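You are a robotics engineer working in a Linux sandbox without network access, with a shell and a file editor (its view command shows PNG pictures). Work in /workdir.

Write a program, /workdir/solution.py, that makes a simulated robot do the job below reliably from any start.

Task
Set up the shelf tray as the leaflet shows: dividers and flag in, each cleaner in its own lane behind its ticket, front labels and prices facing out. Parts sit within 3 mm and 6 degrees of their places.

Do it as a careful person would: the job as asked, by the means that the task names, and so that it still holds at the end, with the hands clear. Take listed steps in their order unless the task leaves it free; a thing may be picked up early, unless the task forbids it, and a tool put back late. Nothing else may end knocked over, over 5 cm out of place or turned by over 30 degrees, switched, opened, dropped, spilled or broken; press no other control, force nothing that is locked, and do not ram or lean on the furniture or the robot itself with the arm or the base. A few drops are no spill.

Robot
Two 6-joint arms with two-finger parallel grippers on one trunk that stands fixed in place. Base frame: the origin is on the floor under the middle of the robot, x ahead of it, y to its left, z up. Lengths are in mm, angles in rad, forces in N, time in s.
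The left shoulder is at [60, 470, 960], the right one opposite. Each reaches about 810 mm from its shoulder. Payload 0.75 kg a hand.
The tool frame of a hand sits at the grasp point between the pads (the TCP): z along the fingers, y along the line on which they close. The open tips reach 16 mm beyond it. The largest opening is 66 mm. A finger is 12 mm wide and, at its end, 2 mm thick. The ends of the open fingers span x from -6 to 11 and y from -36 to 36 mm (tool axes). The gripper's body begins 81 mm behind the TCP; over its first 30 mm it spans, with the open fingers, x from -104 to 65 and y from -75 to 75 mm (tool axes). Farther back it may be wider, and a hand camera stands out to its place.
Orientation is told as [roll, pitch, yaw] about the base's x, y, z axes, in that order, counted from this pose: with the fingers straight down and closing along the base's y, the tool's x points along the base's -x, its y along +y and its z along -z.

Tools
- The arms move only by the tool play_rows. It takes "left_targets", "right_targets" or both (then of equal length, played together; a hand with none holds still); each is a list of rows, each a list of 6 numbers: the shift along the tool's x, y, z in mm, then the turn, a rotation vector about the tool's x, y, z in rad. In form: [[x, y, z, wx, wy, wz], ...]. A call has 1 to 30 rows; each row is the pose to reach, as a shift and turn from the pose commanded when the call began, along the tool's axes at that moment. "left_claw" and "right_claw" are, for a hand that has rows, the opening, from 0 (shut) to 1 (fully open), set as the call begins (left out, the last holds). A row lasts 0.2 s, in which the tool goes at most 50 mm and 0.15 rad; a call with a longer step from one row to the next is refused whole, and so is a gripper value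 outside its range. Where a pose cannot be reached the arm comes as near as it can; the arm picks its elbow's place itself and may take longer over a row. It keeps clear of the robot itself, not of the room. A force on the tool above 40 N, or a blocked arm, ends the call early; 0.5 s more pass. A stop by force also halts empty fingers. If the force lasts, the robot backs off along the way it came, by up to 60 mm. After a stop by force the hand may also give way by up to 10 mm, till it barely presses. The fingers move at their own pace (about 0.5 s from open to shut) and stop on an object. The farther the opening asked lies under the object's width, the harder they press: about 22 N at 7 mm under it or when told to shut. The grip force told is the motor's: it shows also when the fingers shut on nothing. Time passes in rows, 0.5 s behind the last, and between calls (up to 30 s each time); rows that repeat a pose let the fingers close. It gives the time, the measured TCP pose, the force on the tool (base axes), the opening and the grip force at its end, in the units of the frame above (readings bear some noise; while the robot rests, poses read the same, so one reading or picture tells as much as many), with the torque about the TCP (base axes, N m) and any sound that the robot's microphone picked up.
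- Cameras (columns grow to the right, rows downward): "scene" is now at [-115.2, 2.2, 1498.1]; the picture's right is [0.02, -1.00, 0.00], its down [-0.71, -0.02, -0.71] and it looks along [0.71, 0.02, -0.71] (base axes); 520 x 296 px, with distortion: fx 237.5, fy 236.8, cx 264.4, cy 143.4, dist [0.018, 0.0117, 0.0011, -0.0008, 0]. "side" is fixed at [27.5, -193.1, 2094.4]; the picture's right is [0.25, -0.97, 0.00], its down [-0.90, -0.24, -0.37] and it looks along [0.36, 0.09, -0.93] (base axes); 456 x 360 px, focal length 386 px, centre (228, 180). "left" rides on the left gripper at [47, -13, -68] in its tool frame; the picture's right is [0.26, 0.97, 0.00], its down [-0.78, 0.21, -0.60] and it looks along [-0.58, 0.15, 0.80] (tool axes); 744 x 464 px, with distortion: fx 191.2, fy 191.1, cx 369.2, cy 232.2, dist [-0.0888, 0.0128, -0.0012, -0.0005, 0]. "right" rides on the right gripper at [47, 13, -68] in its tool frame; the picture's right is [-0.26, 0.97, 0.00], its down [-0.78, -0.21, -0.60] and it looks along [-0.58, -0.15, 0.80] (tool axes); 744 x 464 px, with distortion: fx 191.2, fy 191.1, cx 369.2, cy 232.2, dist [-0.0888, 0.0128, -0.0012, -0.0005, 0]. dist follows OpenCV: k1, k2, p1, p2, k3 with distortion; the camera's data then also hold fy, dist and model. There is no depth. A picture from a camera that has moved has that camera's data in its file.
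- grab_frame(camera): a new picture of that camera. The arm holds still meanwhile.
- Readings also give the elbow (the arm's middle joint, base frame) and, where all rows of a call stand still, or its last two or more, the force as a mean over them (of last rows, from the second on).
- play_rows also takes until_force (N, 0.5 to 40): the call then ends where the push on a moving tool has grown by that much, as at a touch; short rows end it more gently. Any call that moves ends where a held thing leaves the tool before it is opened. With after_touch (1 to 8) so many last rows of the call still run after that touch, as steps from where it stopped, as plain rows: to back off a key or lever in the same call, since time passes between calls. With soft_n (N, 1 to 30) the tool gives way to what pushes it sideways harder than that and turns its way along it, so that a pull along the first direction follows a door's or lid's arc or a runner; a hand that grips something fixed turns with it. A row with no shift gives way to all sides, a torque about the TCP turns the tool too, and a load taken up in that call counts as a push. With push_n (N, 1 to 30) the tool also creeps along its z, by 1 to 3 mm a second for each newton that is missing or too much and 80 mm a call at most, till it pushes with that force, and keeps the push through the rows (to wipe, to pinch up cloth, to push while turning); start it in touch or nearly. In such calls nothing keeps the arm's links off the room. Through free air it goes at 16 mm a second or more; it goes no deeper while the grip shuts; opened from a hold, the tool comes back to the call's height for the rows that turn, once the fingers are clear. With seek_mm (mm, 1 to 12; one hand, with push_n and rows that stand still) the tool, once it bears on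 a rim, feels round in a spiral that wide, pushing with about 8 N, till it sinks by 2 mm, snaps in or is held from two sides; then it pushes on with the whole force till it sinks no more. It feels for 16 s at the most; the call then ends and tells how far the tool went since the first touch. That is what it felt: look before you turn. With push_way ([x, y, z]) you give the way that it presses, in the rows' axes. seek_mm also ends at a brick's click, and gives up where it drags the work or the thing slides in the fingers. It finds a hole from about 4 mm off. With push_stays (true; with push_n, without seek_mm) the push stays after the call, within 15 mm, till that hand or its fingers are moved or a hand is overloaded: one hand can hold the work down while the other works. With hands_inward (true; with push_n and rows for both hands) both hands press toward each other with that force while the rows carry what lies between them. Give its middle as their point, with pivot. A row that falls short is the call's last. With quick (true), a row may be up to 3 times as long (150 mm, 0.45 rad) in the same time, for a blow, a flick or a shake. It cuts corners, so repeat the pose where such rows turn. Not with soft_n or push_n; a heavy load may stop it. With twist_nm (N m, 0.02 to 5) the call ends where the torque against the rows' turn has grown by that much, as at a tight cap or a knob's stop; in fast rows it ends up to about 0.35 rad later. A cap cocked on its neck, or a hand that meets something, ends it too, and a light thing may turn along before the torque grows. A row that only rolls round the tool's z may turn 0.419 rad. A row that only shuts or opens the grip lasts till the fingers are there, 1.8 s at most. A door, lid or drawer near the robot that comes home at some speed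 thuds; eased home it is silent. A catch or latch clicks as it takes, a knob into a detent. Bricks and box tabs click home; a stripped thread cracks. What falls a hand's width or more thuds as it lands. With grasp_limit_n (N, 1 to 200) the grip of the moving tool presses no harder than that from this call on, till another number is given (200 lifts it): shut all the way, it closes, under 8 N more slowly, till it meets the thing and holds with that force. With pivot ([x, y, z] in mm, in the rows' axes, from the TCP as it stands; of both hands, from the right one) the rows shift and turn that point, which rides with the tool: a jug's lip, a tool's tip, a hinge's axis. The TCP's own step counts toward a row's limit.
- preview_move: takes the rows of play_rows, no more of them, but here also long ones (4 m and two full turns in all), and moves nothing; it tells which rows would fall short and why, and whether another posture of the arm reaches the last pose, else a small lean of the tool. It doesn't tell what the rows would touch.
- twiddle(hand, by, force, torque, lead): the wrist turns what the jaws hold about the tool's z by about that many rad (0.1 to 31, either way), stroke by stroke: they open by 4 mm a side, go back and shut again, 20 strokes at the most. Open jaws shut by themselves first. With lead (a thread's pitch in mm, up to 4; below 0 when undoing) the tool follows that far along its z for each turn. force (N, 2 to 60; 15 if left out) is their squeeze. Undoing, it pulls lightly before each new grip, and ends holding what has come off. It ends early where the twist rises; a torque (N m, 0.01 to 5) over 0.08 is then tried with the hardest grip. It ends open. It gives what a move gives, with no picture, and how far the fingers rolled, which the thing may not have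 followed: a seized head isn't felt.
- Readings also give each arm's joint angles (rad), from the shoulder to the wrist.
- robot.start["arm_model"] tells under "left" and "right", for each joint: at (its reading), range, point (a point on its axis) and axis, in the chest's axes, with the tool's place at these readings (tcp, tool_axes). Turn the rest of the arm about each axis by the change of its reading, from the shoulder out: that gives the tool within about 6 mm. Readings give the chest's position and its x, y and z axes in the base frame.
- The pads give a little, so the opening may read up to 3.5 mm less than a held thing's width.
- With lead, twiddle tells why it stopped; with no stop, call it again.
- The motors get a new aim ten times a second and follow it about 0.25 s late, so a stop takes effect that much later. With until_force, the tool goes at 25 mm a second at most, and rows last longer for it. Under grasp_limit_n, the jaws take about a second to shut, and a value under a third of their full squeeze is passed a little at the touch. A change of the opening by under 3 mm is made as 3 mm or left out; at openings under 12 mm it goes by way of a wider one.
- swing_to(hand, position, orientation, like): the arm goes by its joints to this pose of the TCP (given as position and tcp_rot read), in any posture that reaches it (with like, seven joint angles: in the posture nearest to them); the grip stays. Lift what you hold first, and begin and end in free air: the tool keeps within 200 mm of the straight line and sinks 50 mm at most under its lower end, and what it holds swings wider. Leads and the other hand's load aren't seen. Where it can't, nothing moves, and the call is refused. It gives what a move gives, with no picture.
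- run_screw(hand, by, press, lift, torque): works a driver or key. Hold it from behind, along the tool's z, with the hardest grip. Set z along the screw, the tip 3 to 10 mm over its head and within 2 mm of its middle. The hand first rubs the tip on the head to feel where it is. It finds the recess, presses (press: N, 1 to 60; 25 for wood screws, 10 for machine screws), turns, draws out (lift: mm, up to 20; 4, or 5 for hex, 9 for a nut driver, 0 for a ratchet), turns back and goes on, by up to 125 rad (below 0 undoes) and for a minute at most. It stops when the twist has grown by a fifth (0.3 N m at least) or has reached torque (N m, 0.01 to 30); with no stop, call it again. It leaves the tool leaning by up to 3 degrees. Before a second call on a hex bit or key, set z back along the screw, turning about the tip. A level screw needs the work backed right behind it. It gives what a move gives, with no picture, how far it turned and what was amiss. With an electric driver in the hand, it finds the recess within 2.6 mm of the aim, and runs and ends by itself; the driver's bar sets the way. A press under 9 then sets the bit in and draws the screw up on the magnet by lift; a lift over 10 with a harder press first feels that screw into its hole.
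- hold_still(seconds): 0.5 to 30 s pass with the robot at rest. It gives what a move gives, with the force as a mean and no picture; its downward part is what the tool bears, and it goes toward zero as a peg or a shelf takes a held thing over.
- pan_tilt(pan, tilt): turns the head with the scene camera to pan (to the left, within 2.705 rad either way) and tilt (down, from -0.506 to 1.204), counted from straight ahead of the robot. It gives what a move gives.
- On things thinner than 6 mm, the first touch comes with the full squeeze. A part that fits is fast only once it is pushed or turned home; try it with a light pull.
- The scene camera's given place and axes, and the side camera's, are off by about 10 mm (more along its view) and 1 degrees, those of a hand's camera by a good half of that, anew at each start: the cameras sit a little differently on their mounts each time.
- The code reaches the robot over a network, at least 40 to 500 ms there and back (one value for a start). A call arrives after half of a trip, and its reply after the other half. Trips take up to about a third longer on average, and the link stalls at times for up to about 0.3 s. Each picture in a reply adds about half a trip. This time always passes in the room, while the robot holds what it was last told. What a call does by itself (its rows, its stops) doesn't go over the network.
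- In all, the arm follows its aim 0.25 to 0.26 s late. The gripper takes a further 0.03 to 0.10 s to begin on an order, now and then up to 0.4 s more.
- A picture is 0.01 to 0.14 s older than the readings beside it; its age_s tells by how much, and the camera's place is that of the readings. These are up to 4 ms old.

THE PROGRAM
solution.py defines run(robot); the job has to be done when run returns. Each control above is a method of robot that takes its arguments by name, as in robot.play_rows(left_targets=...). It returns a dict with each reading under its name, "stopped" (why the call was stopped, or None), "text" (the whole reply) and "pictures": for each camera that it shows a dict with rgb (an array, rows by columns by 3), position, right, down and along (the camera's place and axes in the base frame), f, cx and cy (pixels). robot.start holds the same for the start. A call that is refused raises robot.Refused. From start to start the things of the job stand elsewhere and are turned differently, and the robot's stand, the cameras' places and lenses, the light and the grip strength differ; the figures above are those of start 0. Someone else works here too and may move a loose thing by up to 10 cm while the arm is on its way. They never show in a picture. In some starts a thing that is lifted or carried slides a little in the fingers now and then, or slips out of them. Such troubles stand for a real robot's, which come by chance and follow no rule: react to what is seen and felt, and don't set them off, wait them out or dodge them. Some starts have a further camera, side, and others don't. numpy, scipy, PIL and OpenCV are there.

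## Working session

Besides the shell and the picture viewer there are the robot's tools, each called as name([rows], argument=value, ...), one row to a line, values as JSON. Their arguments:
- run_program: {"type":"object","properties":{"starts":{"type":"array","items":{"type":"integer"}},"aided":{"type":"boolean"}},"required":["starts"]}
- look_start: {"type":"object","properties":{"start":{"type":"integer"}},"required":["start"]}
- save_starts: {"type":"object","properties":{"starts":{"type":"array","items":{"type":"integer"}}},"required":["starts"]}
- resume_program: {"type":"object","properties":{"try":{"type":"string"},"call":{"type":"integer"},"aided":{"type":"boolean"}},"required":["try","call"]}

Start 0 reads:
time_s: 0.0
left_position: [283.3, 54.4, 1094.9]
left_tcp_rot: [0.014, 0.007, -0.005]
left_wrist_force: [0.3, -0.2, 0.9]
left_moment: [-0.05, 0.0, 0.0]
left_finger_gap: 65.9
left_gripper_force: 0.1
left_joint angles: [1.077, 0.478, 0.0, 0.77, 0.0, 1.911, 1.072]
left_elbow: [150.1, 302.0, 1199.1]
right_position: [217.9, -686.3, 1144.6]
right_tcp_rot: [0.016, 0.014, -0.002]
right_wrist_force: [-0.1, 0.7, 0.0]
right_moment: [-0.03, 0.01, -0.01]
right_finger_gap: 65.9
right_gripper_force: 0.0
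right_joint angles: [-0.939, -0.253, 0.0, 1.557, -0.002, 1.859, -0.937]
right_elbow: [49.9, -455.9, 1265.1]
chest position: [-0.1, -0.1, 959.9]
chest axes: [[1.0, 0.0, 0.0], [0.0, 1.0, 0.0], [0.0, 0.0, 1.0]]
head pan, tilt: [0.024, 0.787]
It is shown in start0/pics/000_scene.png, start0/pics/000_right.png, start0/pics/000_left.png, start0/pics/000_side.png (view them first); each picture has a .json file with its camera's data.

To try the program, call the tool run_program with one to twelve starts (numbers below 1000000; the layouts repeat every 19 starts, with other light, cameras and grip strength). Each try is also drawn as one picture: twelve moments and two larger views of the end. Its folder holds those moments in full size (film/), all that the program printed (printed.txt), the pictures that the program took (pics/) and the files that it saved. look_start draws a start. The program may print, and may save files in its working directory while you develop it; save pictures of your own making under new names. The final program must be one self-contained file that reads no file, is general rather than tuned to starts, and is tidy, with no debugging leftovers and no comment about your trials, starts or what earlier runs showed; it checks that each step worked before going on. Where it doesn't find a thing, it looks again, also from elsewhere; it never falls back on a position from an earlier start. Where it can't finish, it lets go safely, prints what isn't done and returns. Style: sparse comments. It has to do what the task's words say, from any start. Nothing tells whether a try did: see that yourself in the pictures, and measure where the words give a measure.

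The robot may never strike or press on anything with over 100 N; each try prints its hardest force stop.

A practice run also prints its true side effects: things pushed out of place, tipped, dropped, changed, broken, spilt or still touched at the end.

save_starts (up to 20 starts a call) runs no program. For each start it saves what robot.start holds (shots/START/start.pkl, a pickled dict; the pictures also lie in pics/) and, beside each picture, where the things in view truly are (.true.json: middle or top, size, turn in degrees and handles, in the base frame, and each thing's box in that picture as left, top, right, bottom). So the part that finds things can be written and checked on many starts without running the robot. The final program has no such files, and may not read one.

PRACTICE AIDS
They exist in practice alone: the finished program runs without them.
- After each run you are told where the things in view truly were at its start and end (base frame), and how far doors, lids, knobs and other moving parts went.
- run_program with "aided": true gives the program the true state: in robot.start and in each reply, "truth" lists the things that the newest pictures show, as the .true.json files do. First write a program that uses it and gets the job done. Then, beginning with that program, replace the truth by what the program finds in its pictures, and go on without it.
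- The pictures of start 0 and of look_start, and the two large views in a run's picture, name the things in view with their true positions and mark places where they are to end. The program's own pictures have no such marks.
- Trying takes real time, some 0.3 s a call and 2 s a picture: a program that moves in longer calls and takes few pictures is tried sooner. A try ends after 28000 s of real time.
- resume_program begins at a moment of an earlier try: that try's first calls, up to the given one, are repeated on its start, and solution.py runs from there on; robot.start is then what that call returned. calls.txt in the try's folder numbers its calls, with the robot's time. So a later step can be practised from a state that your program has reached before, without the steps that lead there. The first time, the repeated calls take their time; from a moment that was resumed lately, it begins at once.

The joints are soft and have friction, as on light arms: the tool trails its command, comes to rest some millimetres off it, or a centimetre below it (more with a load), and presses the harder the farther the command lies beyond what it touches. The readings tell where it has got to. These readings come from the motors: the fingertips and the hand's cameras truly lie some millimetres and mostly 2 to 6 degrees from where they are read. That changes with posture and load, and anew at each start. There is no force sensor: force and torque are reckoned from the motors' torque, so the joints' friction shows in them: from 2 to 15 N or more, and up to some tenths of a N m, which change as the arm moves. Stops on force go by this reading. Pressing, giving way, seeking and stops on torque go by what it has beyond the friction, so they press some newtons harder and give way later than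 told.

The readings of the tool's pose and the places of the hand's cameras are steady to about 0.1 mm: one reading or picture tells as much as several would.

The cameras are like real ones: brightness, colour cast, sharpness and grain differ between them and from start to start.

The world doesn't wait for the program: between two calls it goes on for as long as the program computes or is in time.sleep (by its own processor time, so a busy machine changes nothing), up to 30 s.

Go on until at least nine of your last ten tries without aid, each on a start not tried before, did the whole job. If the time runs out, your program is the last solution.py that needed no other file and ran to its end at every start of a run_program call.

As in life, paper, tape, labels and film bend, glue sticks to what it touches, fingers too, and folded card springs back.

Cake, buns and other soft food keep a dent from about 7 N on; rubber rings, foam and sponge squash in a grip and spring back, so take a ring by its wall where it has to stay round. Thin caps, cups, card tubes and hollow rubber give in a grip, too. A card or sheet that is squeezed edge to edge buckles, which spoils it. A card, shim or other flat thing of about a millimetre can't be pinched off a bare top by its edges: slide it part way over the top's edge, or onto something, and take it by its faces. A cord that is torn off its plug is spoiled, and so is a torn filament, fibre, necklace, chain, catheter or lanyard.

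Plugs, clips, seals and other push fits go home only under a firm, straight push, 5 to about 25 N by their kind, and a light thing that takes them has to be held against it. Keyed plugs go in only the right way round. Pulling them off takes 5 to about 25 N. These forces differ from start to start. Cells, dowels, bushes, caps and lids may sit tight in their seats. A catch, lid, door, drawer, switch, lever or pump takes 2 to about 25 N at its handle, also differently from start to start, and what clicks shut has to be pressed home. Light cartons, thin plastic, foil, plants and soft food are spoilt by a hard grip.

```bash
cd /workdir; ls -laR . | head -60; cat start0/pics/*.json | head -200; nproc; free -g; python3 -V
```

```text
.:
total 16
drwxr-xr-x  4 agent agent 4096 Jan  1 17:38 .
drwxr-xr-x 22 root  root  4096 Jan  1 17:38 ..
drwxr-xr-x  2 agent agent 4096 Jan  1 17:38 pics
drwxr-xr-x  3 agent agent 4096 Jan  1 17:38 start0

./pics:
total 8
drwxr-xr-x 2 agent agent 4096 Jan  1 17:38 .
drwxr-xr-x 4 agent agent 4096 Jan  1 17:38 ..

./start0:
total 12
drwxr-xr-x 3 agent agent 4096 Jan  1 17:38 .
drwxr-xr-x 4 agent agent 4096 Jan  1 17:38 ..
drwxr-xr-x 2 agent agent 4096 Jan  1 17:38 pics

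./start0/pics:
total 1580
drwxr-xr-x 2 agent agent   4096 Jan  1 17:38 .
drwxr-xr-x 3 agent agent   4096 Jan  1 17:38 ..
-rw-r--r-- 1 agent agent    273 Jan  1  1970 000_left.json
-rw-r--r-- 1 agent agent 541731 Jan  1  1970 000_left.png
-rw-r--r-- 1 agent agent    277 Jan  1  1970 000_right.json
-rw-r--r-- 1 agent agent 508378 Jan  1  1970 000_right.png
-rw-r--r-- 1 agent agent    272 Jan  1  1970 000_scene.json
-rw-r--r-- 1 agent agent 239615 Jan  1  1970 000_scene.png
-rw-r--r-- 1 agent agent    195 Jan  1  1970 000_side.json
-rw-r--r-- 1 agent agent 292560 Jan  1  1970 000_side.png
{"position": [236.3, 41.2, 1162.9], "right": [-0.2503, 0.9681, 0.0152], "down": [0.7805, 0.1925, 0.5947], "along": [0.5729, 0.1607, -0.8037], "f": 191.2, "cx": 369.2, "cy": 232.2, "fy": 191.1, "dist": [-0.0888, 0.0128, -0.0012, -0.0005, 0], "model": "radial", "age_s": 0.1}{"position": [171.7, -673.6, 1213.3], "right": [0.2591, 0.9658, 0.0123], "down": [0.7826, -0.2174, 0.5834], "along": [0.566, -0.1415, -0.8121], "f": 191.2, "cx": 369.2, "cy": 232.2, "fy": 191.1, "dist": [-0.0888, 0.0128, -0.0012, -0.0005, 0], "model": "radial", "age_s": 0.103}{"position": [-115.2, 2.2, 1498.1], "right": [0.0243, -0.9997, 0.0], "down": [-0.7084, -0.0172, -0.7056], "along": [0.7054, 0.0172, -0.7086], "f": 237.5, "cx": 264.4, "cy": 143.4, "fy": 236.8, "dist": [0.018, 0.0117, 0.0011, -0.0008, 0], "model": "radial", "age_s": 0.097}{"position": [27.5, -193.1, 2094.4], "right": [0.2534, -0.9674, 0.0], "down": [-0.8984, -0.2354, -0.3709], "along": [0.3588, 0.094, -0.9287], "f": 386.2, "cx": 228.0, "cy": 180.0, "age_s": 0.105}2
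               total        used        free      shared  buff/cache   available
Mem:               3           0           3           0           0           3
Swap:              0           0           0
Python 3.13.15
```

View /workdir/start0/pics/000_scene.png

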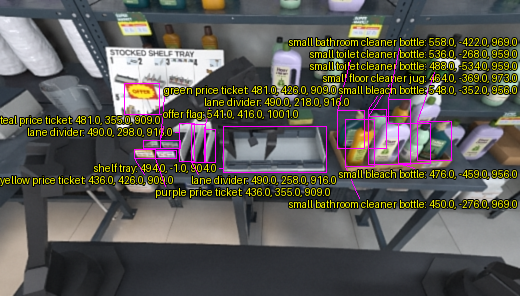

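View /workdir/start0/pics/000_right.png

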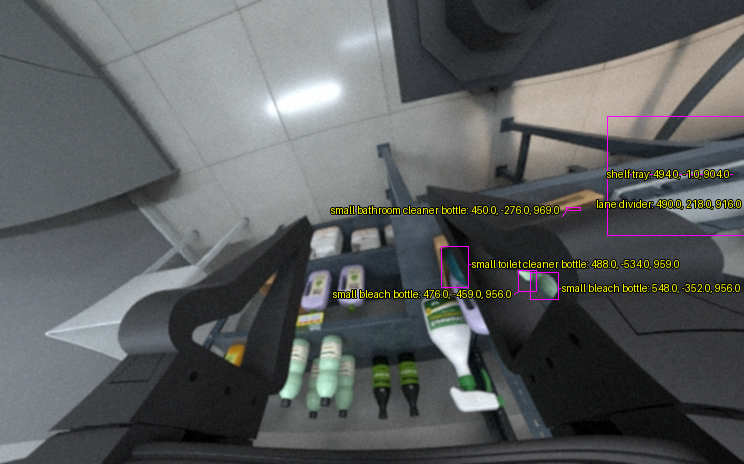

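View /workdir/start0/pics/000_left.png

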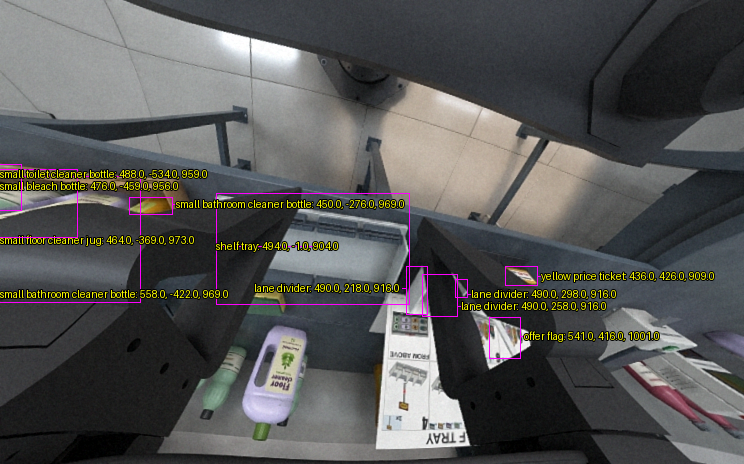

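View /workdir/start0/pics/000_side.png

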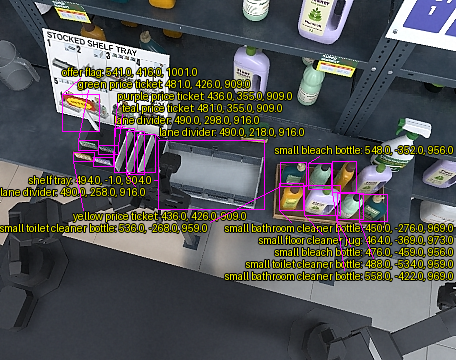

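save_starts(starts=[0,1,2,3,4,5,6,7,8,9,10,11,12,13,14,15,16,17,18])

```text
shots/0: start.pkl, pics/000_scene.true.json, pics/000_right.true.json, pics/000_left.true.json, pics/000_side.true.json
shots/1: start.pkl, pics/000_scene.true.json, pics/000_right.true.json, pics/000_left.true.json, pics/000_side.true.json
shots/2: start.pkl, pics/000_scene.true.json, pics/000_right.true.json, pics/000_left.true.json, pics/000_side.true.json
shots/3: start.pkl, pics/000_scene.true.json, pics/000_right.true.json, pics/000_left.true.json, pics/000_side.true.json
shots/4: start.pkl, pics/000_scene.true.json, pics/000_right.true.json, pics/000_left.true.json, pics/000_side.true.json
shots/5: start.pkl, pics/000_scene.true.json, pics/000_right.true.json, pics/000_left.true.json, pics/000_side.true.json
shots/6: start.pkl, pics/000_scene.true.json, pics/000_right.true.json, pics/000_left.true.json, pics/000_side.true.json
shots/7: start.pkl, pics/000_scene.true.json, pics/000_right.true.json, pics/000_left.true.json, pics/000_side.true.json
shots/8: start.pkl, pics/000_scene.true.json, pics/000_right.true.json, pics/000_left.true.json, pics/000_side.true.json
shots/9: start.pkl, pics/000_scene.true.json, pics/000_right.true.json, pics/000_left.true.json, pics/000_side.true.json
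shots/10: start.pkl, pics/000_scene.true.json, pics/000_right.true.json, pics/000_left.true.json, pics/000_side.true.json
shots/11: start.pkl, pics/000_scene.true.json, pics/000_right.true.json, pics/000_left.true.json, pics/000_side.true.json
shots/12: start.pkl, pics/000_scene.true.json, pics/000_right.true.json, pics/000_left.true.json, pics/000_side.true.json
shots/13: start.pkl, pics/000_scene.true.json, pics/000_right.true.json, pics/000_left.true.json, pics/000_side.true.json
shots/14: start.pkl, pics/000_scene.true.json, pics/000_right.true.json, pics/000_left.true.json, pics/000_side.true.json
shots/15: start.pkl, pics/000_scene.true.json, pics/000_right.true.json, pics/000_left.true.json, pics/000_side.true.json
shots/16: start.pkl, pics/000_scene.true.json, pics/000_right.true.json, pics/000_left.true.json, pics/000_side.true.json
shots/17: start.pkl, pics/000_scene.true.json, pics/000_right.true.json, pics/000_left.true.json, pics/000_side.true.json
shots/18: start.pkl, pics/000_scene.true.json, pics/000_right.true.json, pics/000_left.true.json, pics/000_side.true.json
```

look_start(start=1)

```text
time_s: 0.0
left_position: [272.6, 96.4, 1127.2]
left_tcp_rot: [0.014, 0.009, -0.005]
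left_wrist_force: [-0.1, 0.0, 0.6]
left_moment: [0.01, 0.03, 0.0]
left_finger_gap: 66.0
left_gripper_force: 0.0
left_joint angles: [1.054, 0.318, 0.0, 0.911, 0.002, 1.929, 1.047]
left_elbow: [134.0, 338.9, 1226.0]
right_position: [304.2, -739.6, 1084.7]
right_tcp_rot: [0.019, 0.021, -0.004]
right_wrist_force: [-0.3, -0.2, -0.6]
right_moment: [0.01, 0.0, 0.01]
right_finger_gap: 66.0
right_gripper_force: 0.0
right_joint angles: [-0.833, 0.038, 0.0, 1.443, -0.003, 1.689, -0.831]
right_elbow: [108.0, -522.1, 1258.0]
chest position: [-0.0, 0.1, 960.0]
chest axes: [[1.0, -0.0002, 0.0], [0.0002, 1.0, 0.0], [0.0, 0.0, 1.0]]
head pan, tilt: [-0.003, 0.576]
pictures: runs/002_start1/pics/000_scene.png, runs/002_start1/pics/000_right.png, runs/002_start1/pics/000_left.png, runs/002_start1/pics/000_side.png
```

```bash
cd /workdir; ls shots/0 shots/0/pics; python3 -c "
import pickle,pprint,json
s=pickle.load(open('shots/0/start.pkl','rb'))
for k,v in s.items():
    if k=='pictures':
        for c,p in v.items(): print(c,{a:(b if a!='rgb' else b.shape) for a,b in p.items()})
    else: print(k,':',v)
print(open('shots/0/pics/000_side.true.json').read())
"; pip list 2>/dev/null; which gcc g++ cc clang
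```

```text
shots/0:
pics
start.pkl

shots/0/pics:
000_left.json
000_left.png
000_left.true.json
000_right.json
000_right.png
000_right.true.json
000_scene.json
000_scene.png
000_scene.true.json
000_side.json
000_side.png
000_side.true.json
stopped : None
text : time_s: 0.0
left_position: [283.3, 54.4, 1094.9]
left_tcp_rot: [0.014, 0.007, -0.005]
left_wrist_force: [0.3, -0.2, 0.9]
left_moment: [-0.05, 0.0, 0.0]
left_finger_gap: 65.9
left_gripper_force: 0.1
left_joint angles: [1.077, 0.478, 0.0, 0.77, 0.0, 1.911, 1.072]
left_elbow: [150.1, 302.0, 1199.1]
right_position: [217.9, -686.3, 1144.6]
right_tcp_rot: [0.016, 0.014, -0.002]
right_wrist_force: [-0.1, 0.7, 0.0]
right_moment: [-0.03, 0.01, -0.01]
right_finger_gap: 65.9
right_gripper_force: 0.0
right_joint angles: [-0.939, -0.253, 0.0, 1.557, -0.002, 1.859, -0.937]
right_elbow: [49.9, -455.9, 1265.1]
chest position: [-0.1, -0.1, 959.9]
chest axes: [[1.0, 0.0, 0.0], [0.0, 1.0, 0.0], [0.0, 0.0, 1.0]]
head pan, tilt: [0.024, 0.787]
time_s : 0.0
left_position : [283.3, 54.4, 1094.9]
left_tcp_rot : [0.014, 0.007, -0.005]
left_wrist_force : [0.3, -0.2, 0.9]
left_moment : [-0.05, 0.0, 0.0]
left_finger_gap : 65.9
left_gripper_force : 0.1
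left_joint angles : [1.077, 0.478, 0.0, 0.77, 0.0, 1.911, 1.072]
left_elbow : [150.1, 302.0, 1199.1]
right_position : [217.9, -686.3, 1144.6]
right_tcp_rot : [0.016, 0.014, -0.002]
right_wrist_force : [-0.1, 0.7, 0.0]
right_moment : [-0.03, 0.01, -0.01]
right_finger_gap : 65.9
right_gripper_force : 0.0
right_joint angles : [-0.939, -0.253, 0.0, 1.557, -0.002, 1.859, -0.937]
right_elbow : [49.9, -455.9, 1265.1]
chest position : [-0.1, -0.1, 959.9]
chest axes : [[1.0, 0.0, 0.0], [0.0, 1.0, 0.0], [0.0, 0.0, 1.0]]
head pan, tilt : [0.024, 0.787]
scene {'position': array([-115.2,    2.2, 1498.1]), 'right': array([ 0.0243, -0.9997,  0.    ]), 'down': array([-0.7084, -0.0172, -0.7056]), 'along': array([ 0.7054,  0.0172, -0.7086]), 'f': 237.5, 'cx': 264.4, 'cy': 143.4, 'fy': 236.8, 'dist': array([ 0.018 ,  0.0117,  0.0011, -0.0008,  0.    ]), 'model': 'radial', 'age_s': 0.097, 'rgb': (296, 520, 3)}
right {'position': array([ 171.7, -673.6, 1213.3]), 'right': array([0.2591, 0.9658, 0.0123]), 'down': array([ 0.7826, -0.2174,  0.5834]), 'along': array([ 0.566 , -0.1415, -0.8121]), 'f': 191.2, 'cx': 369.2, 'cy': 232.2, 'fy': 191.1, 'dist': array([-0.0888,  0.0128, -0.0012, -0.0005,  0.    ]), 'model': 'radial', 'age_s': 0.103, 'rgb': (464, 744, 3)}
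left {'position': array([ 236.3,   41.2, 1162.9]), 'right': array([-0.2503,  0.9681,  0.0152]), 'down': array([0.7805, 0.1925, 0.5947]), 'along': array([ 0.5729,  0.1607, -0.8037]), 'f': 191.2, 'cx': 369.2, 'cy': 232.2, 'fy': 191.1, 'dist': array([-0.0888,  0.0128, -0.0012, -0.0005,  0.    ]), 'model': 'radial', 'age_s': 0.1, 'rgb': (464, 744, 3)}
side {'position': array([  27.5, -193.1, 2094.4]), 'right': array([ 0.2534, -0.9674,  0.    ]), 'down': array([-0.8984, -0.2354, -0.3709]), 'along': array([ 0.3588,  0.094 , -0.9287]), 'f': 386.2, 'cx': 228.0, 'cy': 180.0, 'age_s': 0.105, 'rgb': (360, 456, 3)}
arm_model : {'left': {'at': [1.07722, 0.47752, 0.0, 0.76969, 0.00017, 1.91114, 1.07146], 'range': [[-3.05433, 3.05433], [-1.81514, 1.22173], [0.0, 0.0], [0.03491, 3.10669], [-3.05433, 3.05433], [-1.8326, 2.19911], [-3.05433, 3.05433]], 'point': [[60.0, 470.0, -48.1], [60.0, 470.0, 0.0], [60.0, 470.0, 0.0], [150.4, 302.0, 239.1], [240.2, 135.0, 302.7], [285.1, 51.5, 334.5], [284.2, 53.1, 229.7]], 'axis': [[0.0, 0.0, -1.0], [0.8807, 0.4737, 0.0], [0.0, 0.0, 0.0], [0.8807, 0.4737, 0.0], [-0.4491, 0.835, -0.318], [0.8807, 0.4736, -0.0002], [0.0082, -0.0147, 0.9999]], 'slides': [False, False, False, False, False, False, False], 'tcp': [283.5, 54.5, 134.8], 'tool_axes': [[-1.0, 0.0051, 0.0075], [0.0052, 0.9999, 0.0147], [-0.0074, 0.0147, -0.9999]]}, 'right': {'at': [-0.93864, -0.25307, 0.0, 1.55736, -0.00244, 1.8593, -0.93777], 'range': [[-3.05433, 3.05433], [-1.81514, 1.22173], [0.0, 0.0], [0.03491, 3.10669], [-3.05433, 3.05433], [-1.8326, 2.19911], [-3.05433, 3.05433]], 'point': [[60.0, -470.0, -48.0], [60.0, -470.0, 0.0], [60.0, -470.0, 0.0], [49.7, -455.9, 305.4], [163.7, -611.6, 358.0], [220.7, -689.4, 384.4], [219.2, -687.7, 279.7]], 'axis': [[0.0, 0.0, 1.0], [0.8067, 0.5909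, 0.0], [0.0, 0.0, 0.0], [0.8067, 0.5909, 0.0], [0.5701, -0.7782, 0.2634], [0.8071, 0.5904, -0.0023], [-0.0148, 0.0163, -0.9998]], 'slides': [False, False, False, False, False, False, False], 'tcp': [217.8, -686.1, 184.7], 'tool_axes': [[-0.9999, 0.0022, 0.014], [0.0024, 0.9999, 0.0163], [-0.014, 0.0163, -0.9998]]}}
{"time_s": 0.0, "things": [{"name": "shelf tray", "centre": [494.0, -1.0, 904.0], "size": [335.0, 182.0, 57.0], "yaw": -87.0, "tilt": 0, "foot_top_z": [876.0, 933.0], "box": [158, 140, 264, 209]}, {"name": "lane divider", "centre": [490.0, 298.0, 916.0], "size": [4.0, 142.0, 65.0], "yaw": -90.0, "tilt": 0, "foot_top_z": [884.0, 949.0], "box": [114, 128, 134, 172]}, {"name": "lane divider", "centre": [490.0, 258.0, 916.0], "size": [4.0, 142.0, 65.0], "yaw": -90.0, "tilt": 0, "foot_top_z": [884.0, 949.0], "box": [126, 131, 144, 174]}, {"name": "lane divider", "centre": [490.0, 218.0, 916.0], "size": [4.0, 142.0, 65.0], "yaw": -90.0, "tilt": 0, "foot_top_z": [884.0, 949.0], "box": [137, 134, 155, 172]}, {"name": "teal price ticket", "centre": [481.0, 355.0, 909.0], "size": [60.0, 4.0, 50.0], "yaw": -90.0, "tilt": 0, "foot_top_z": [884.0, 934.0], "box": [98, 145, 118, 154]}, {"name": "yellow price ticket", "centre": [436.0, 426.0, 909.0], "size": [60.0, 4.0, 50.0], "yaw": -90.0, "tilt": 0, "foot_top_z": [884.0, 934.0], "box": [73, 152, 94, 161]}, {"name": "purple price ticket", "centre": [436.0, 355.0, 909.0], "size": [60.0, 4.0, 50.0], "yaw": -90.0, "tilt": 0, "foot_top_z": [884.0, 934.0], "box": [93, 157, 113, 166]}, {"name": "green price ticket", "centre": [481.0, 426.0, 909.0], "size": [60.0, 4.0, 50.0], "yaw": -90.0, "tilt": 0, "foot_top_z": [884.0, 934.0], "box": [78, 140, 98, 150]}, {"name": "offer flag", "centre": [541.0, 416.0, 1001.0], "size": [88.0, 6.0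, 235.0], "yaw": -90.0, "tilt": 0, "foot_top_z": [884.0, 1119.0], "box": [62, 94, 99, 131]}, {"name": "small bathroom cleaner bottle", "centre": [450.0, -276.0, 969.0], "size": [55.0, 34.0, 179.0], "yaw": -76.0, "tilt": 0, "foot_top_z": [880.0, 1059.0], "box": [279, 183, 303, 210]}, {"name": "small floor cleaner jug", "centre": [464.0, -369.0, 973.0], "size": [86.0, 43.0, 186.0], "yaw": -87.0, "tilt": 0, "foot_top_z": [880.0, 1066.0], "box": [304, 185, 340, 215]}, {"name": "small bleach bottle", "centre": [476.0, -459.0, 956.0], "size": [52.0, 52.0, 152.0], "yaw": -12.0, "tilt": 0, "foot_top_z": [880.0, 1032.0], "box": [337, 193, 363, 219]}, {"name": "small toilet cleaner bottle", "centre": [488.0, -534.0, 959.0], "size": [69.0, 36.0, 157.0], "yaw": -106.0, "tilt": 0, "foot_top_z": [880.0, 1037.0], "box": [359, 194, 387, 221]}, {"name": "small toilet cleaner bottle", "centre": [536.0, -268.0, 959.0], "size": [69.0, 36.0, 157.0], "yaw": 90.0, "tilt": 0, "foot_top_z": [880.0, 1037.0], "box": [280, 162, 306, 186]}, {"name": "small bleach bottle", "centre": [548.0, -352.0, 956.0], "size": [52.0, 52.0, 152.0], "yaw": -122.0, "tilt": 0, "foot_top_z": [880.0, 1032.0], "box": [308, 163, 331, 189]}, {"name": "small bathroom cleaner bottle", "centre": [558.0, -422.0, 969.0], "size": [55.0, 34.0, 179.0], "yaw": -2.0, "tilt": 0, "foot_top_z": [880.0, 1059.0], "box": [332, 161, 356, 192]}]}which: no gcc in (/usr/local/sbin:/usr/local/bin:/usr/sbin:/usr/bin:/sbin:/bin)
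which: no g++ in (/usr/local/sbin:/usr/local/bin:/usr/sbin:/usr/bin:/sbin:/bin)
which: no cc in (/usr/local/sbin:/usr/local/bin:/usr/sbin:/usr/bin:/sbin:/bin)
which: no clang in (/usr/local/sbin:/usr/local/bin:/usr/sbin:/usr/bin:/sbin:/bin)
```

```bash
cd /workdir; mkdir -p tmp; python3 -c "
import numpy,scipy,cv2,PIL; print(numpy.__version__,scipy.__version__,cv2.__version__,PIL.__version__)
import pkgutil; print([m.name for m in pkgutil.iter_modules() if 'site-packages' in str(m.module_finder)])
from PIL import Image
ims=[Image.open(f'shots/{i}/pics/000_scene.png') for i in range(19)]
print([i.size for i in ims])
W=Image.new('RGB',(520*3,296*4))
for i in range(12): W.paste(ims[i],(520*(i%3),296*(i//3)))
W.save('tmp/a.png')
W=Image.new('RGB',(520*3,296*3))
for i in range(7): W.paste(ims[12+i],(520*(i%3),296*(i//3)))
W.save('tmp/b.png')
Image.open('shots/0/pics/000_scene.png').crop((90,30,470,200)).resize((380*4,170*4),Image.BICUBIC).save('tmp/c.png')
Image.open('shots/0/pics/000_side.png').crop((30,20,420,240)).resize((390*4,220*4),Image.BICUBIC).save('tmp/d.png')
"
```

```text
2.3.5 1.16.1 4.12.0 12.3.0
['OpenGL', 'PIL', 'absl', 'etils', 'fsspec', 'glfw', 'importlib_resources', 'mujoco', 'numpy', 'scipy', 'typing_extensions', 'zipp']
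[(520, 296), (520, 296), (520, 296), (520, 296), (520, 296), (520, 296), (520, 296), (520, 296), (520, 296), (520, 296), (520, 296), (520, 296), (520, 296), (520, 296), (520, 296), (520, 296), (520, 296), (520, 296), (520, 296)]
```

View /workdir/tmp/a.png

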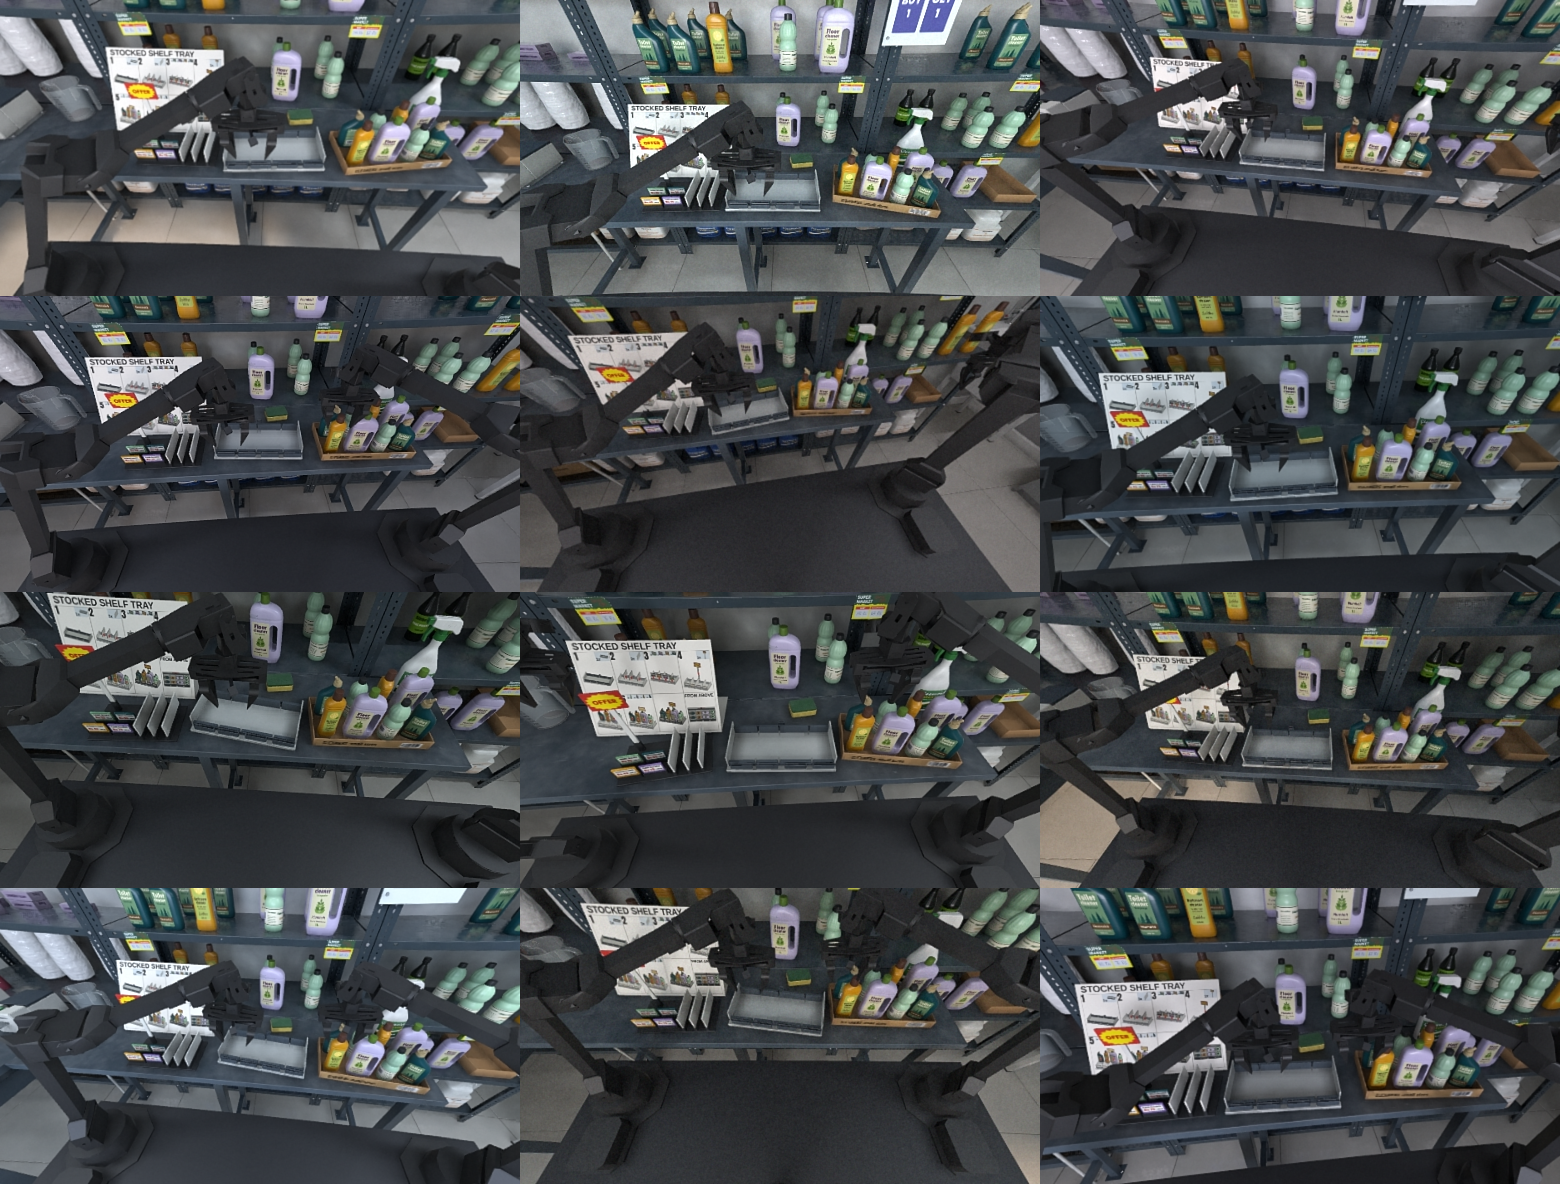

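View /workdir/tmp/c.png

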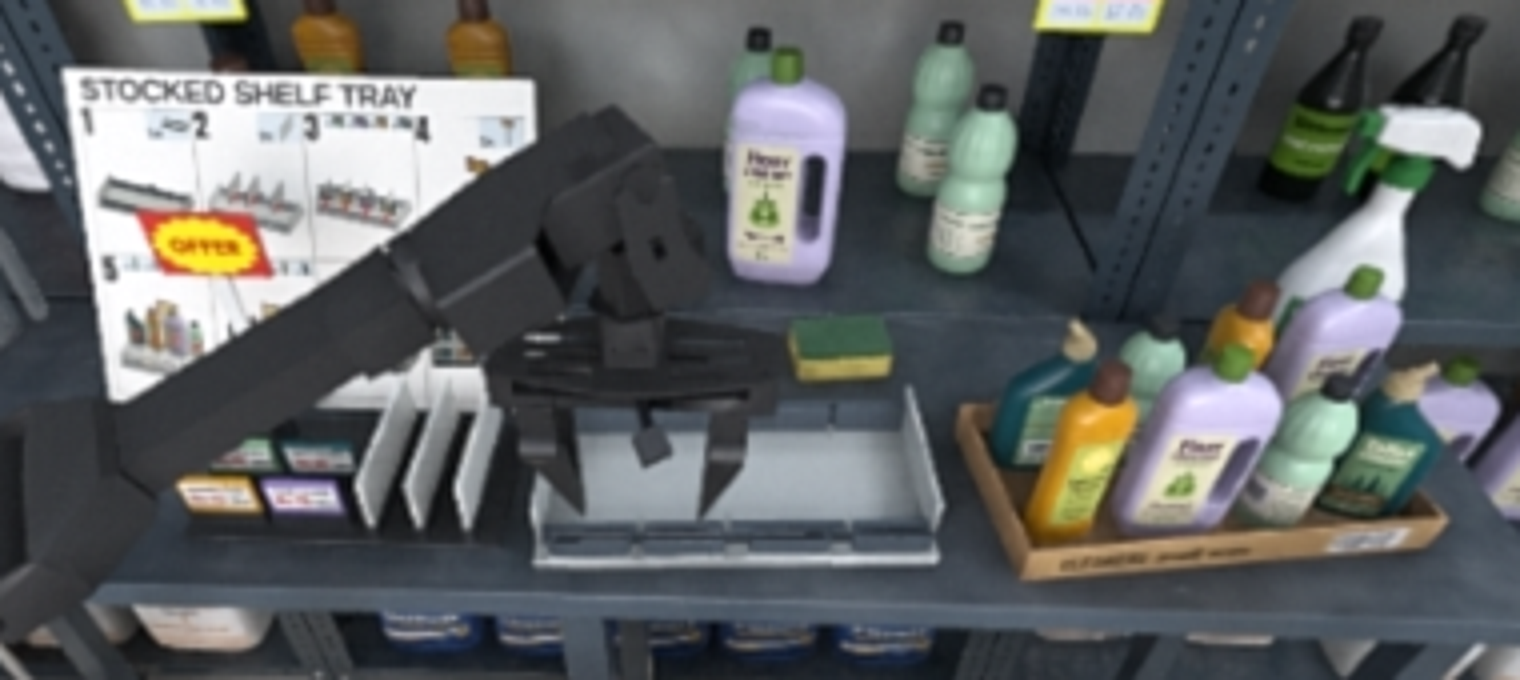

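View /workdir/tmp/d.png

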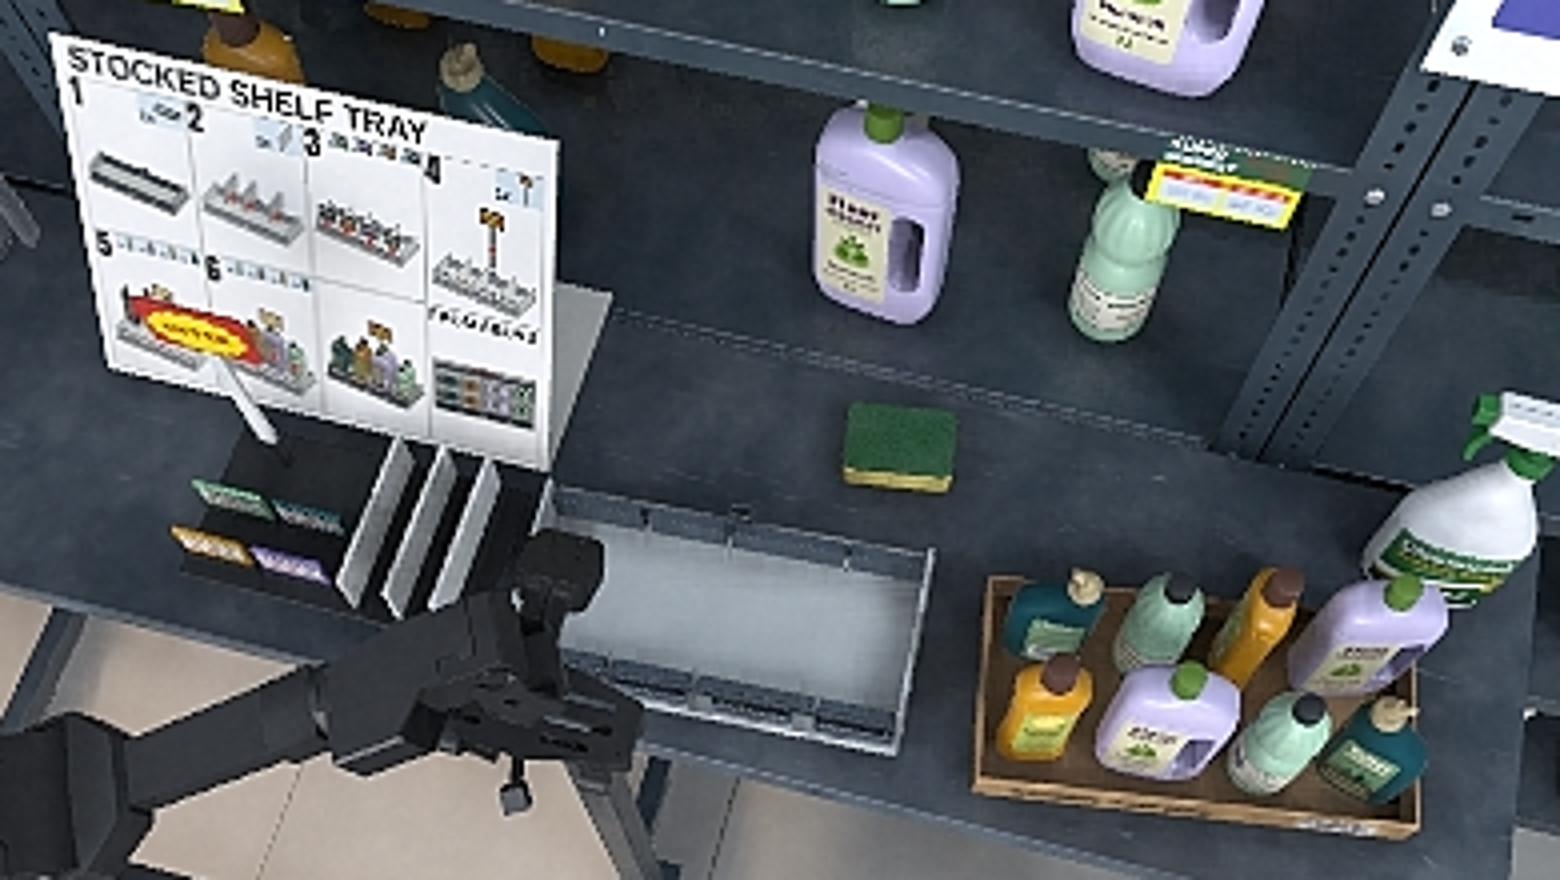

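```bash
cd /workdir; cat > tmp/lay.py <<'E'
import json,glob,pickle
for i in range(19):
    T={}
    for f in glob.glob(f'shots/{i}/pics/*.true.json'):
        for t in json.load(open(f))['things']:
            T[(t['name'],tuple(t['centre']))]=t
    s=pickle.load(open(f'shots/{i}/start.pkl','rb'))
    print('--',i,list(s['pictures']),s['left_position'],s['right_position'],s['pictures']['scene']['position'],s['pictures']['scene']['f'],s['pictures']['left']['f'])
    out=[]
    for k in sorted(T):
        t=T[k]
        nm=''.join(w[:3] for w in t['name'].replace('small ','').split()[:2])
        out.append(f"{nm}({t['centre'][0]:.0f},{t['centre'][1]:.0f},{t['foot_top_z'][0]:.0f},{t['yaw']:.0f})")
    print(' '.join(out))
E
python3 tmp/lay.py
```

```text
-- 0 ['scene', 'right', 'left', 'side'] [283.3, 54.4, 1094.9] [217.9, -686.3, 1144.6] [-115.2    2.2 1498.1] 237.5 191.2
grepri(481,426,884,-90) landiv(490,218,884,-90) landiv(490,258,884,-90) landiv(490,298,884,-90) offfla(541,416,884,-90) purpri(436,355,884,-90) shetra(494,-1,876,-87) batcle(450,-276,880,-76) batcle(558,-422,880,-2) blebot(476,-459,880,-12) blebot(548,-352,880,-122) flocle(464,-369,880,-87) toicle(488,-534,880,-106) toicle(536,-268,880,90) teapri(481,355,884,-90) yelpri(436,426,884,-90)
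-- 1 ['scene', 'right', 'left', 'side'] [272.6, 96.4, 1127.2] [304.2, -739.6, 1084.7] [-1.0520e+02 -3.0000e-01  1.5188e+03] 222.4 191.2
grepri(472,479,884,-89) landiv(485,351,884,-89) landiv(486,311,884,-89) landiv(487,271,884,-89) offfla(532,470,884,-89) purpri(428,407,884,-89) shetra(501,55,876,-91) batcle(494,-215,880,-95) batcle(547,-388,880,-21) blebot(458,-396,880,-31) blebot(561,-319,880,-141) flocle(475,-307,880,-106) toicle(444,-471,880,-125) toicle(577,-235,880,71) teapri(473,408,884,-89) yelpri(427,478,884,-89)
-- 2 ['scene', 'right', 'left', 'side'] [295.3, 196.0, 1096.3] [355.7, -681.6, 1085.8] [-115.3    8.8 1498.6] 200.2 191.2
grepri(425,578,884,-90) landiv(435,370,884,-90) landiv(435,410,884,-90) landiv(435,450,884,-90) offfla(485,568,884,-90) purpri(380,507,884,-90) shetra(450,142,876,-90) batcle(425,-115,880,-84) batcle(510,-275,880,-10) blebot(424,-300,880,-20) blebot(511,-204,880,-130) flocle(424,-209,880,-95) toicle(425,-376,880,-114) toicle(511,-119,880,82) teapri(425,507,884,-90) yelpri(380,578,884,-90)
-- 3 ['scene', 'right', 'left', 'side'] [280.4, 69.1, 1094.4] [331.1, -254.9, 1096.4] [-117.    -5.9 1495.5] 210.1 191.2
grepri(425,428,884,-90) landiv(435,220,884,-90) landiv(435,260,884,-90) landiv(435,300,884,-90) offfla(485,418,884,-90) purpri(380,357,884,-90) shetra(471,-22,876,-94) batcle(408,-300,880,-85) batcle(490,-462,880,-11) blebot(404,-485,880,-21) blebot(492,-391,880,-131) flocle(406,-394,880,-96) toicle(403,-561,880,-115) toicle(494,-306,880,81) teapri(425,357,884,-90) yelpri(380,428,884,-90)
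-- 4 ['scene', 'right', 'left', 'side'] [280.1, 71.6, 1116.3] [304.5, -739.7, 1083.7] [-123.4  -14.5 1488.2] 186.4 191.2
grepri(484,481,884,-94) landiv(479,273,884,-94) landiv(482,313,884,-94) landiv(485,353,884,-94) offfla(544,467,884,-94) purpri(434,414,884,-94) shetra(506,40,876,-83) batcle(493,-208,880,-91) batcle(559,-377,880,-17) blebot(470,-392,880,-27) blebot(567,-307,880,-137) flocle(481,-301,880,-102) toicle(462,-467,880,-121) toicle(577,-222,880,75) teapri(479,410,884,-94) yelpri(440,484,884,-94)
-- 5 ['scene', 'right', 'left', 'side'] [281.0, 66.2, 1095.2] [301.4, -742.3, 1086.3] [-111.9   -3.8 1504. ] 244.0 191.2
grepri(429,490,884,-92) landiv(432,282,884,-92) landiv(433,322,884,-92) landiv(435,362,884,-92) offfla(489,478,884,-92) purpri(382,420,884,-92) shetra(435,37,876,-88) batcle(412,-214,880,-85) batcle(494,-376,880,-11) blebot(408,-399,880,-21) blebot(496,-305,880,-131) flocle(410,-308,880,-96) toicle(407,-475,880,-115) toicle(498,-220,880,81) teapri(427,419,884,-92) yelpri(384,491,884,-92)
-- 6 ['scene', 'right', 'left', 'side'] [270.5, 102.6, 1095.2] [330.9, -713.1, 1085.9] [-122.8    5.6 1487.5] 237.1 191.2
grepri(357,531,884,-88) landiv(371,403,884,-88) landiv(373,363,884,-88) landiv(374,323,884,-88) offfla(417,523,884,-88) purpri(314,458,884,-88) shetra(407,86,876,-99) batcle(364,-161,880,-83) batcle(454,-319,880,-9) blebot(368,-346,880,-19) blebot(452,-248,880,-129) flocle(366,-255,880,-94) toicle(371,-422,880,-113) toicle(450,-163,880,83) teapri(359,460,884,-88) yelpri(312,529,884,-88)
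-- 7 ['scene', 'right', 'left', 'side'] [300.7, 469.4, 1156.7] [268.2, -231.0, 1160.7] [-119.5   -3.8 1491.7] 232.1 191.2
grepri(310,434,884,-83) landiv(336,308,884,-83) landiv(342,268,884,-83) landiv(347,229,884,-83) offfla(371,432,884,-83) purpri(274,357,884,-83) shetra(353,-21,876,-93) batcle(340,-263,880,-93) batcle(400,-434,880,-19) blebot(311,-446,880,-29) blebot(411,-364,880,-139) flocle(325,-356,880,-104) toicle(300,-521,880,-123) toicle(424,-280,880,73) teapri(319,363,884,-83) yelpri(265,428,884,-83)
-- 8 ['scene', 'right', 'left', 'side'] [307.5, 175.4, 1096.1] [334.7, -708.8, 1086.8] [-116.5    5.1 1496.2] 200.6 191.2
grepri(367,540,884,-92) landiv(370,331,884,-92) landiv(371,371,884,-92) landiv(373,411,884,-92) offfla(427,528,884,-92) purpri(319,470,884,-92) shetra(390,103,876,-89) batcle(356,-169,880,-79) batcle(455,-321,880,-5) blebot(371,-353,880,-15) blebot(449,-251,880,-125) flocle(363,-263,880,-90) toicle(378,-429,880,-109) toicle(442,-166,880,87) teapri(364,469,884,-92) yelpri(322,541,884,-92)
-- 9 ['scene', 'right', 'left', 'side'] [265.3, 115.7, 1095.5] [303.3, -180.5, 1096.0] [-113.2    9.3 1502.2] 192.6 191.2
grepri(361,532,884,-89) landiv(373,364,884,-89) landiv(373,404,884,-89) landiv(374,324,884,-89) offfla(421,523,884,-89) purpri(317,461,884,-89) shetra(415,52,876,-97) batcle(364,-206,880,-89) batcle(436,-373,880,-15) blebot(348,-390,880,-25) blebot(442,-302,880,-135) flocle(356,-300,880,-100) toicle(342,-466,880,-119) toicle(449,-217,880,77) teapri(362,461,884,-89) yelpri(316,532,884,-89)
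-- 10 ['scene', 'right', 'left', 'side'] [273.1, 95.0, 1095.1] [308.9, -170.7, 1096.0] [-128.7   -1.5 1480.7] 203.5 191.2
grepri(323,477,884,-88) landiv(339,350,884,-88) landiv(341,310,884,-88) landiv(342,270,884,-88) offfla(384,470,884,-88) purpri(282,405,884,-88) shetra(361,21,876,-98) batcle(347,-219,880,-86) batcle(427,-382,880,-12) blebot(340,-404,880,-22) blebot(429,-311,880,-132) flocle(343,-313,880,-97) toicle(338,-480,880,-116) toicle(433,-226,880,80) teapri(326,407,884,-88) yelpri(279,476,884,-88)
-- 11 ['scene', 'right', 'left', 'side'] [285.6, 39.7, 1093.9] [292.9, -197.1, 1096.2] [-111.2  -10.4 1506.2] 252.9 191.2
grepri(375,428,884,-90) landiv(385,220,884,-90) landiv(385,260,884,-90) landiv(385,300,884,-90) offfla(435,418,884,-90) purpri(330,357,884,-90) shetra(396,-4,876,-92) batcle(367,-295,880,-88) batcle(442,-461,880,-14) blebot(354,-480,880,-24) blebot(447,-390,880,-134) flocle(361,-389,880,-99) toicle(350,-556,880,-118) toicle(453,-305,880,78) teapri(375,357,884,-90) yelpri(330,428,884,-90)
-- 12 ['scene', 'right', 'left', 'side'] [272.3, 96.5, 1095.5] [298.3, -190.3, 1132.0] [-108.9    2.4 1509.9] 244.7 191.2
grepri(364,479,884,-87) landiv(380,351,884,-87) landiv(382,311,884,-87) landiv(384,271,884,-87) offfla(424,472,884,-87) purpri(322,405,884,-87) shetra(428,52,876,-93) batcle(357,-220,880,-79) batcle(457,-371,880,-5) blebot(374,-404,880,-15) blebot(451,-300,880,-125) flocle(365,-313,880,-90) toicle(382,-479,880,-109) toicle(443,-216,880,87) teapri(367,408,884,-87) yelpri(319,476,884,-87)
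-- 13 ['scene', 'right', 'left', 'side'] [274.7, 90.2, 1095.1] [307.0, -175.8, 1133.4] [-1.0830e+02 -1.0000e-01  1.5111e+03] 180.5 191.2
grepri(419,527,884,-91) landiv(425,319,884,-91) landiv(425,359,884,-91) landiv(426,399,884,-91) offfla(479,516,884,-91) purpri(372,457,884,-91) shetra(453,59,876,-87) batcle(428,-196,880,-91) batcle(494,-365,880,-17) blebot(405,-379,880,-27) blebot(502,-295,880,-137) flocle(416,-289,880,-102) toicle(397,-455,880,-121) toicle(513,-210,880,75) teapri(417,456,884,-91) yelpri(374,528,884,-91)
-- 14 ['scene', 'right', 'left', 'side'] [276.7, 84.1, 1119.8] [273.2, -765.3, 1088.6] [-107.5    7.7 1513.7] 184.1 191.2
grepri(429,427,884,-96) landiv(419,219,884,-96) landiv(423,259,884,-96) landiv(427,299,884,-96) offfla(488,411,884,-96) purpri(378,361,884,-96) shetra(438,-6,876,-86) batcle(438,-256,880,-80) batcle(534,-410,880,-6) blebot(450,-441,880,-16) blebot(530,-340,880,-126) flocle(444,-350,880,-91) toicle(456,-516,880,-110) toicle(524,-255,880,86) teapri(422,356,884,-96) yelpri(385,431,884,-96)
-- 15 ['scene', 'right', 'left', 'side'] [280.2, 69.2, 1095.1] [309.2, -735.5, 1086.8] [-115.6    4.7 1497.6] 181.9 191.2
grepri(435,489,884,-91) landiv(440,281,884,-91) landiv(441,321,884,-91) landiv(442,361,884,-91) offfla(495,477,884,-91) purpri(388,419,884,-91) shetra(472,49,876,-92) batcle(417,-195,880,-84) batcle(503,-355,880,-10) blebot(417,-380,880,-20) blebot(503,-284,880,-130) flocle(417,-289,880,-95) toicle(418,-456,880,-114) toicle(503,-199,880,82) teapri(433,418,884,-91) yelpri(390,490,884,-91)
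-- 16 ['scene', 'right', 'left', 'side'] [275.7, 87.0, 1095.0] [261.2, -123.5, 1126.8] [-124.2   -4.7 1485.8] 201.4 191.2
grepri(368,489,884,-85) landiv(388,362,884,-85) landiv(392,323,884,-85) landiv(395,283,884,-85) offfla(428,484,884,-85) purpri(329,415,884,-85) shetra(413,40,876,-89) batcle(368,-229,880,-88) batcle(442,-395,880,-14) blebot(355,-414,880,-24) blebot(448,-324,880,-134) flocle(361,-323,880,-99) toicle(350,-489,880,-118) toicle(454,-239,880,78) teapri(374,418,884,-85) yelpri(323,485,884,-85)
-- 17 ['scene', 'right', 'left', 'side'] [276.4, 84.5, 1095.3] [294.4, -196.0, 1148.7] [-121.2   -6.7 1489.8] 190.0 191.2
grepri(372,483,884,-91) landiv(377,275,884,-91) landiv(378,315,884,-91) landiv(379,355,884,-91) offfla(432,471,884,-91) purpri(326,413,884,-91) shetra(381,39,876,-89) batcle(394,-212,880,-92) batcle(457,-382,880,-18) blebot(368,-395,880,-28) blebot(467,-312,880,-138) flocle(381,-305,880,-103) toicle(359,-471,880,-122) toicle(478,-228,880,74) teapri(371,412,884,-91) yelpri(327,484,884,-91)
-- 18 ['scene', 'right', 'left', 'side'] [330.6, 713.3, 1084.3] [321.1, -723.5, 1083.9] [-106.3    7.5 1516.5] 223.1 191.2
grepri(475,528,884,-90) landiv(485,320,884,-90) landiv(485,360,884,-90) landiv(485,400,884,-90) offfla(535,518,884,-90) purpri(430,457,884,-90) shetra(510,98,876,-91) batcle(449,-210,880,-78) batcle(552,-360,880,-4) blebot(469,-394,880,-14) blebot(544,-290,880,-124) flocle(459,-304,880,-89) toicle(478,-470,880,-108) toicle(535,-205,880,88) teapri(475,457,884,-90) yelpri(430,528,884,-90)
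```

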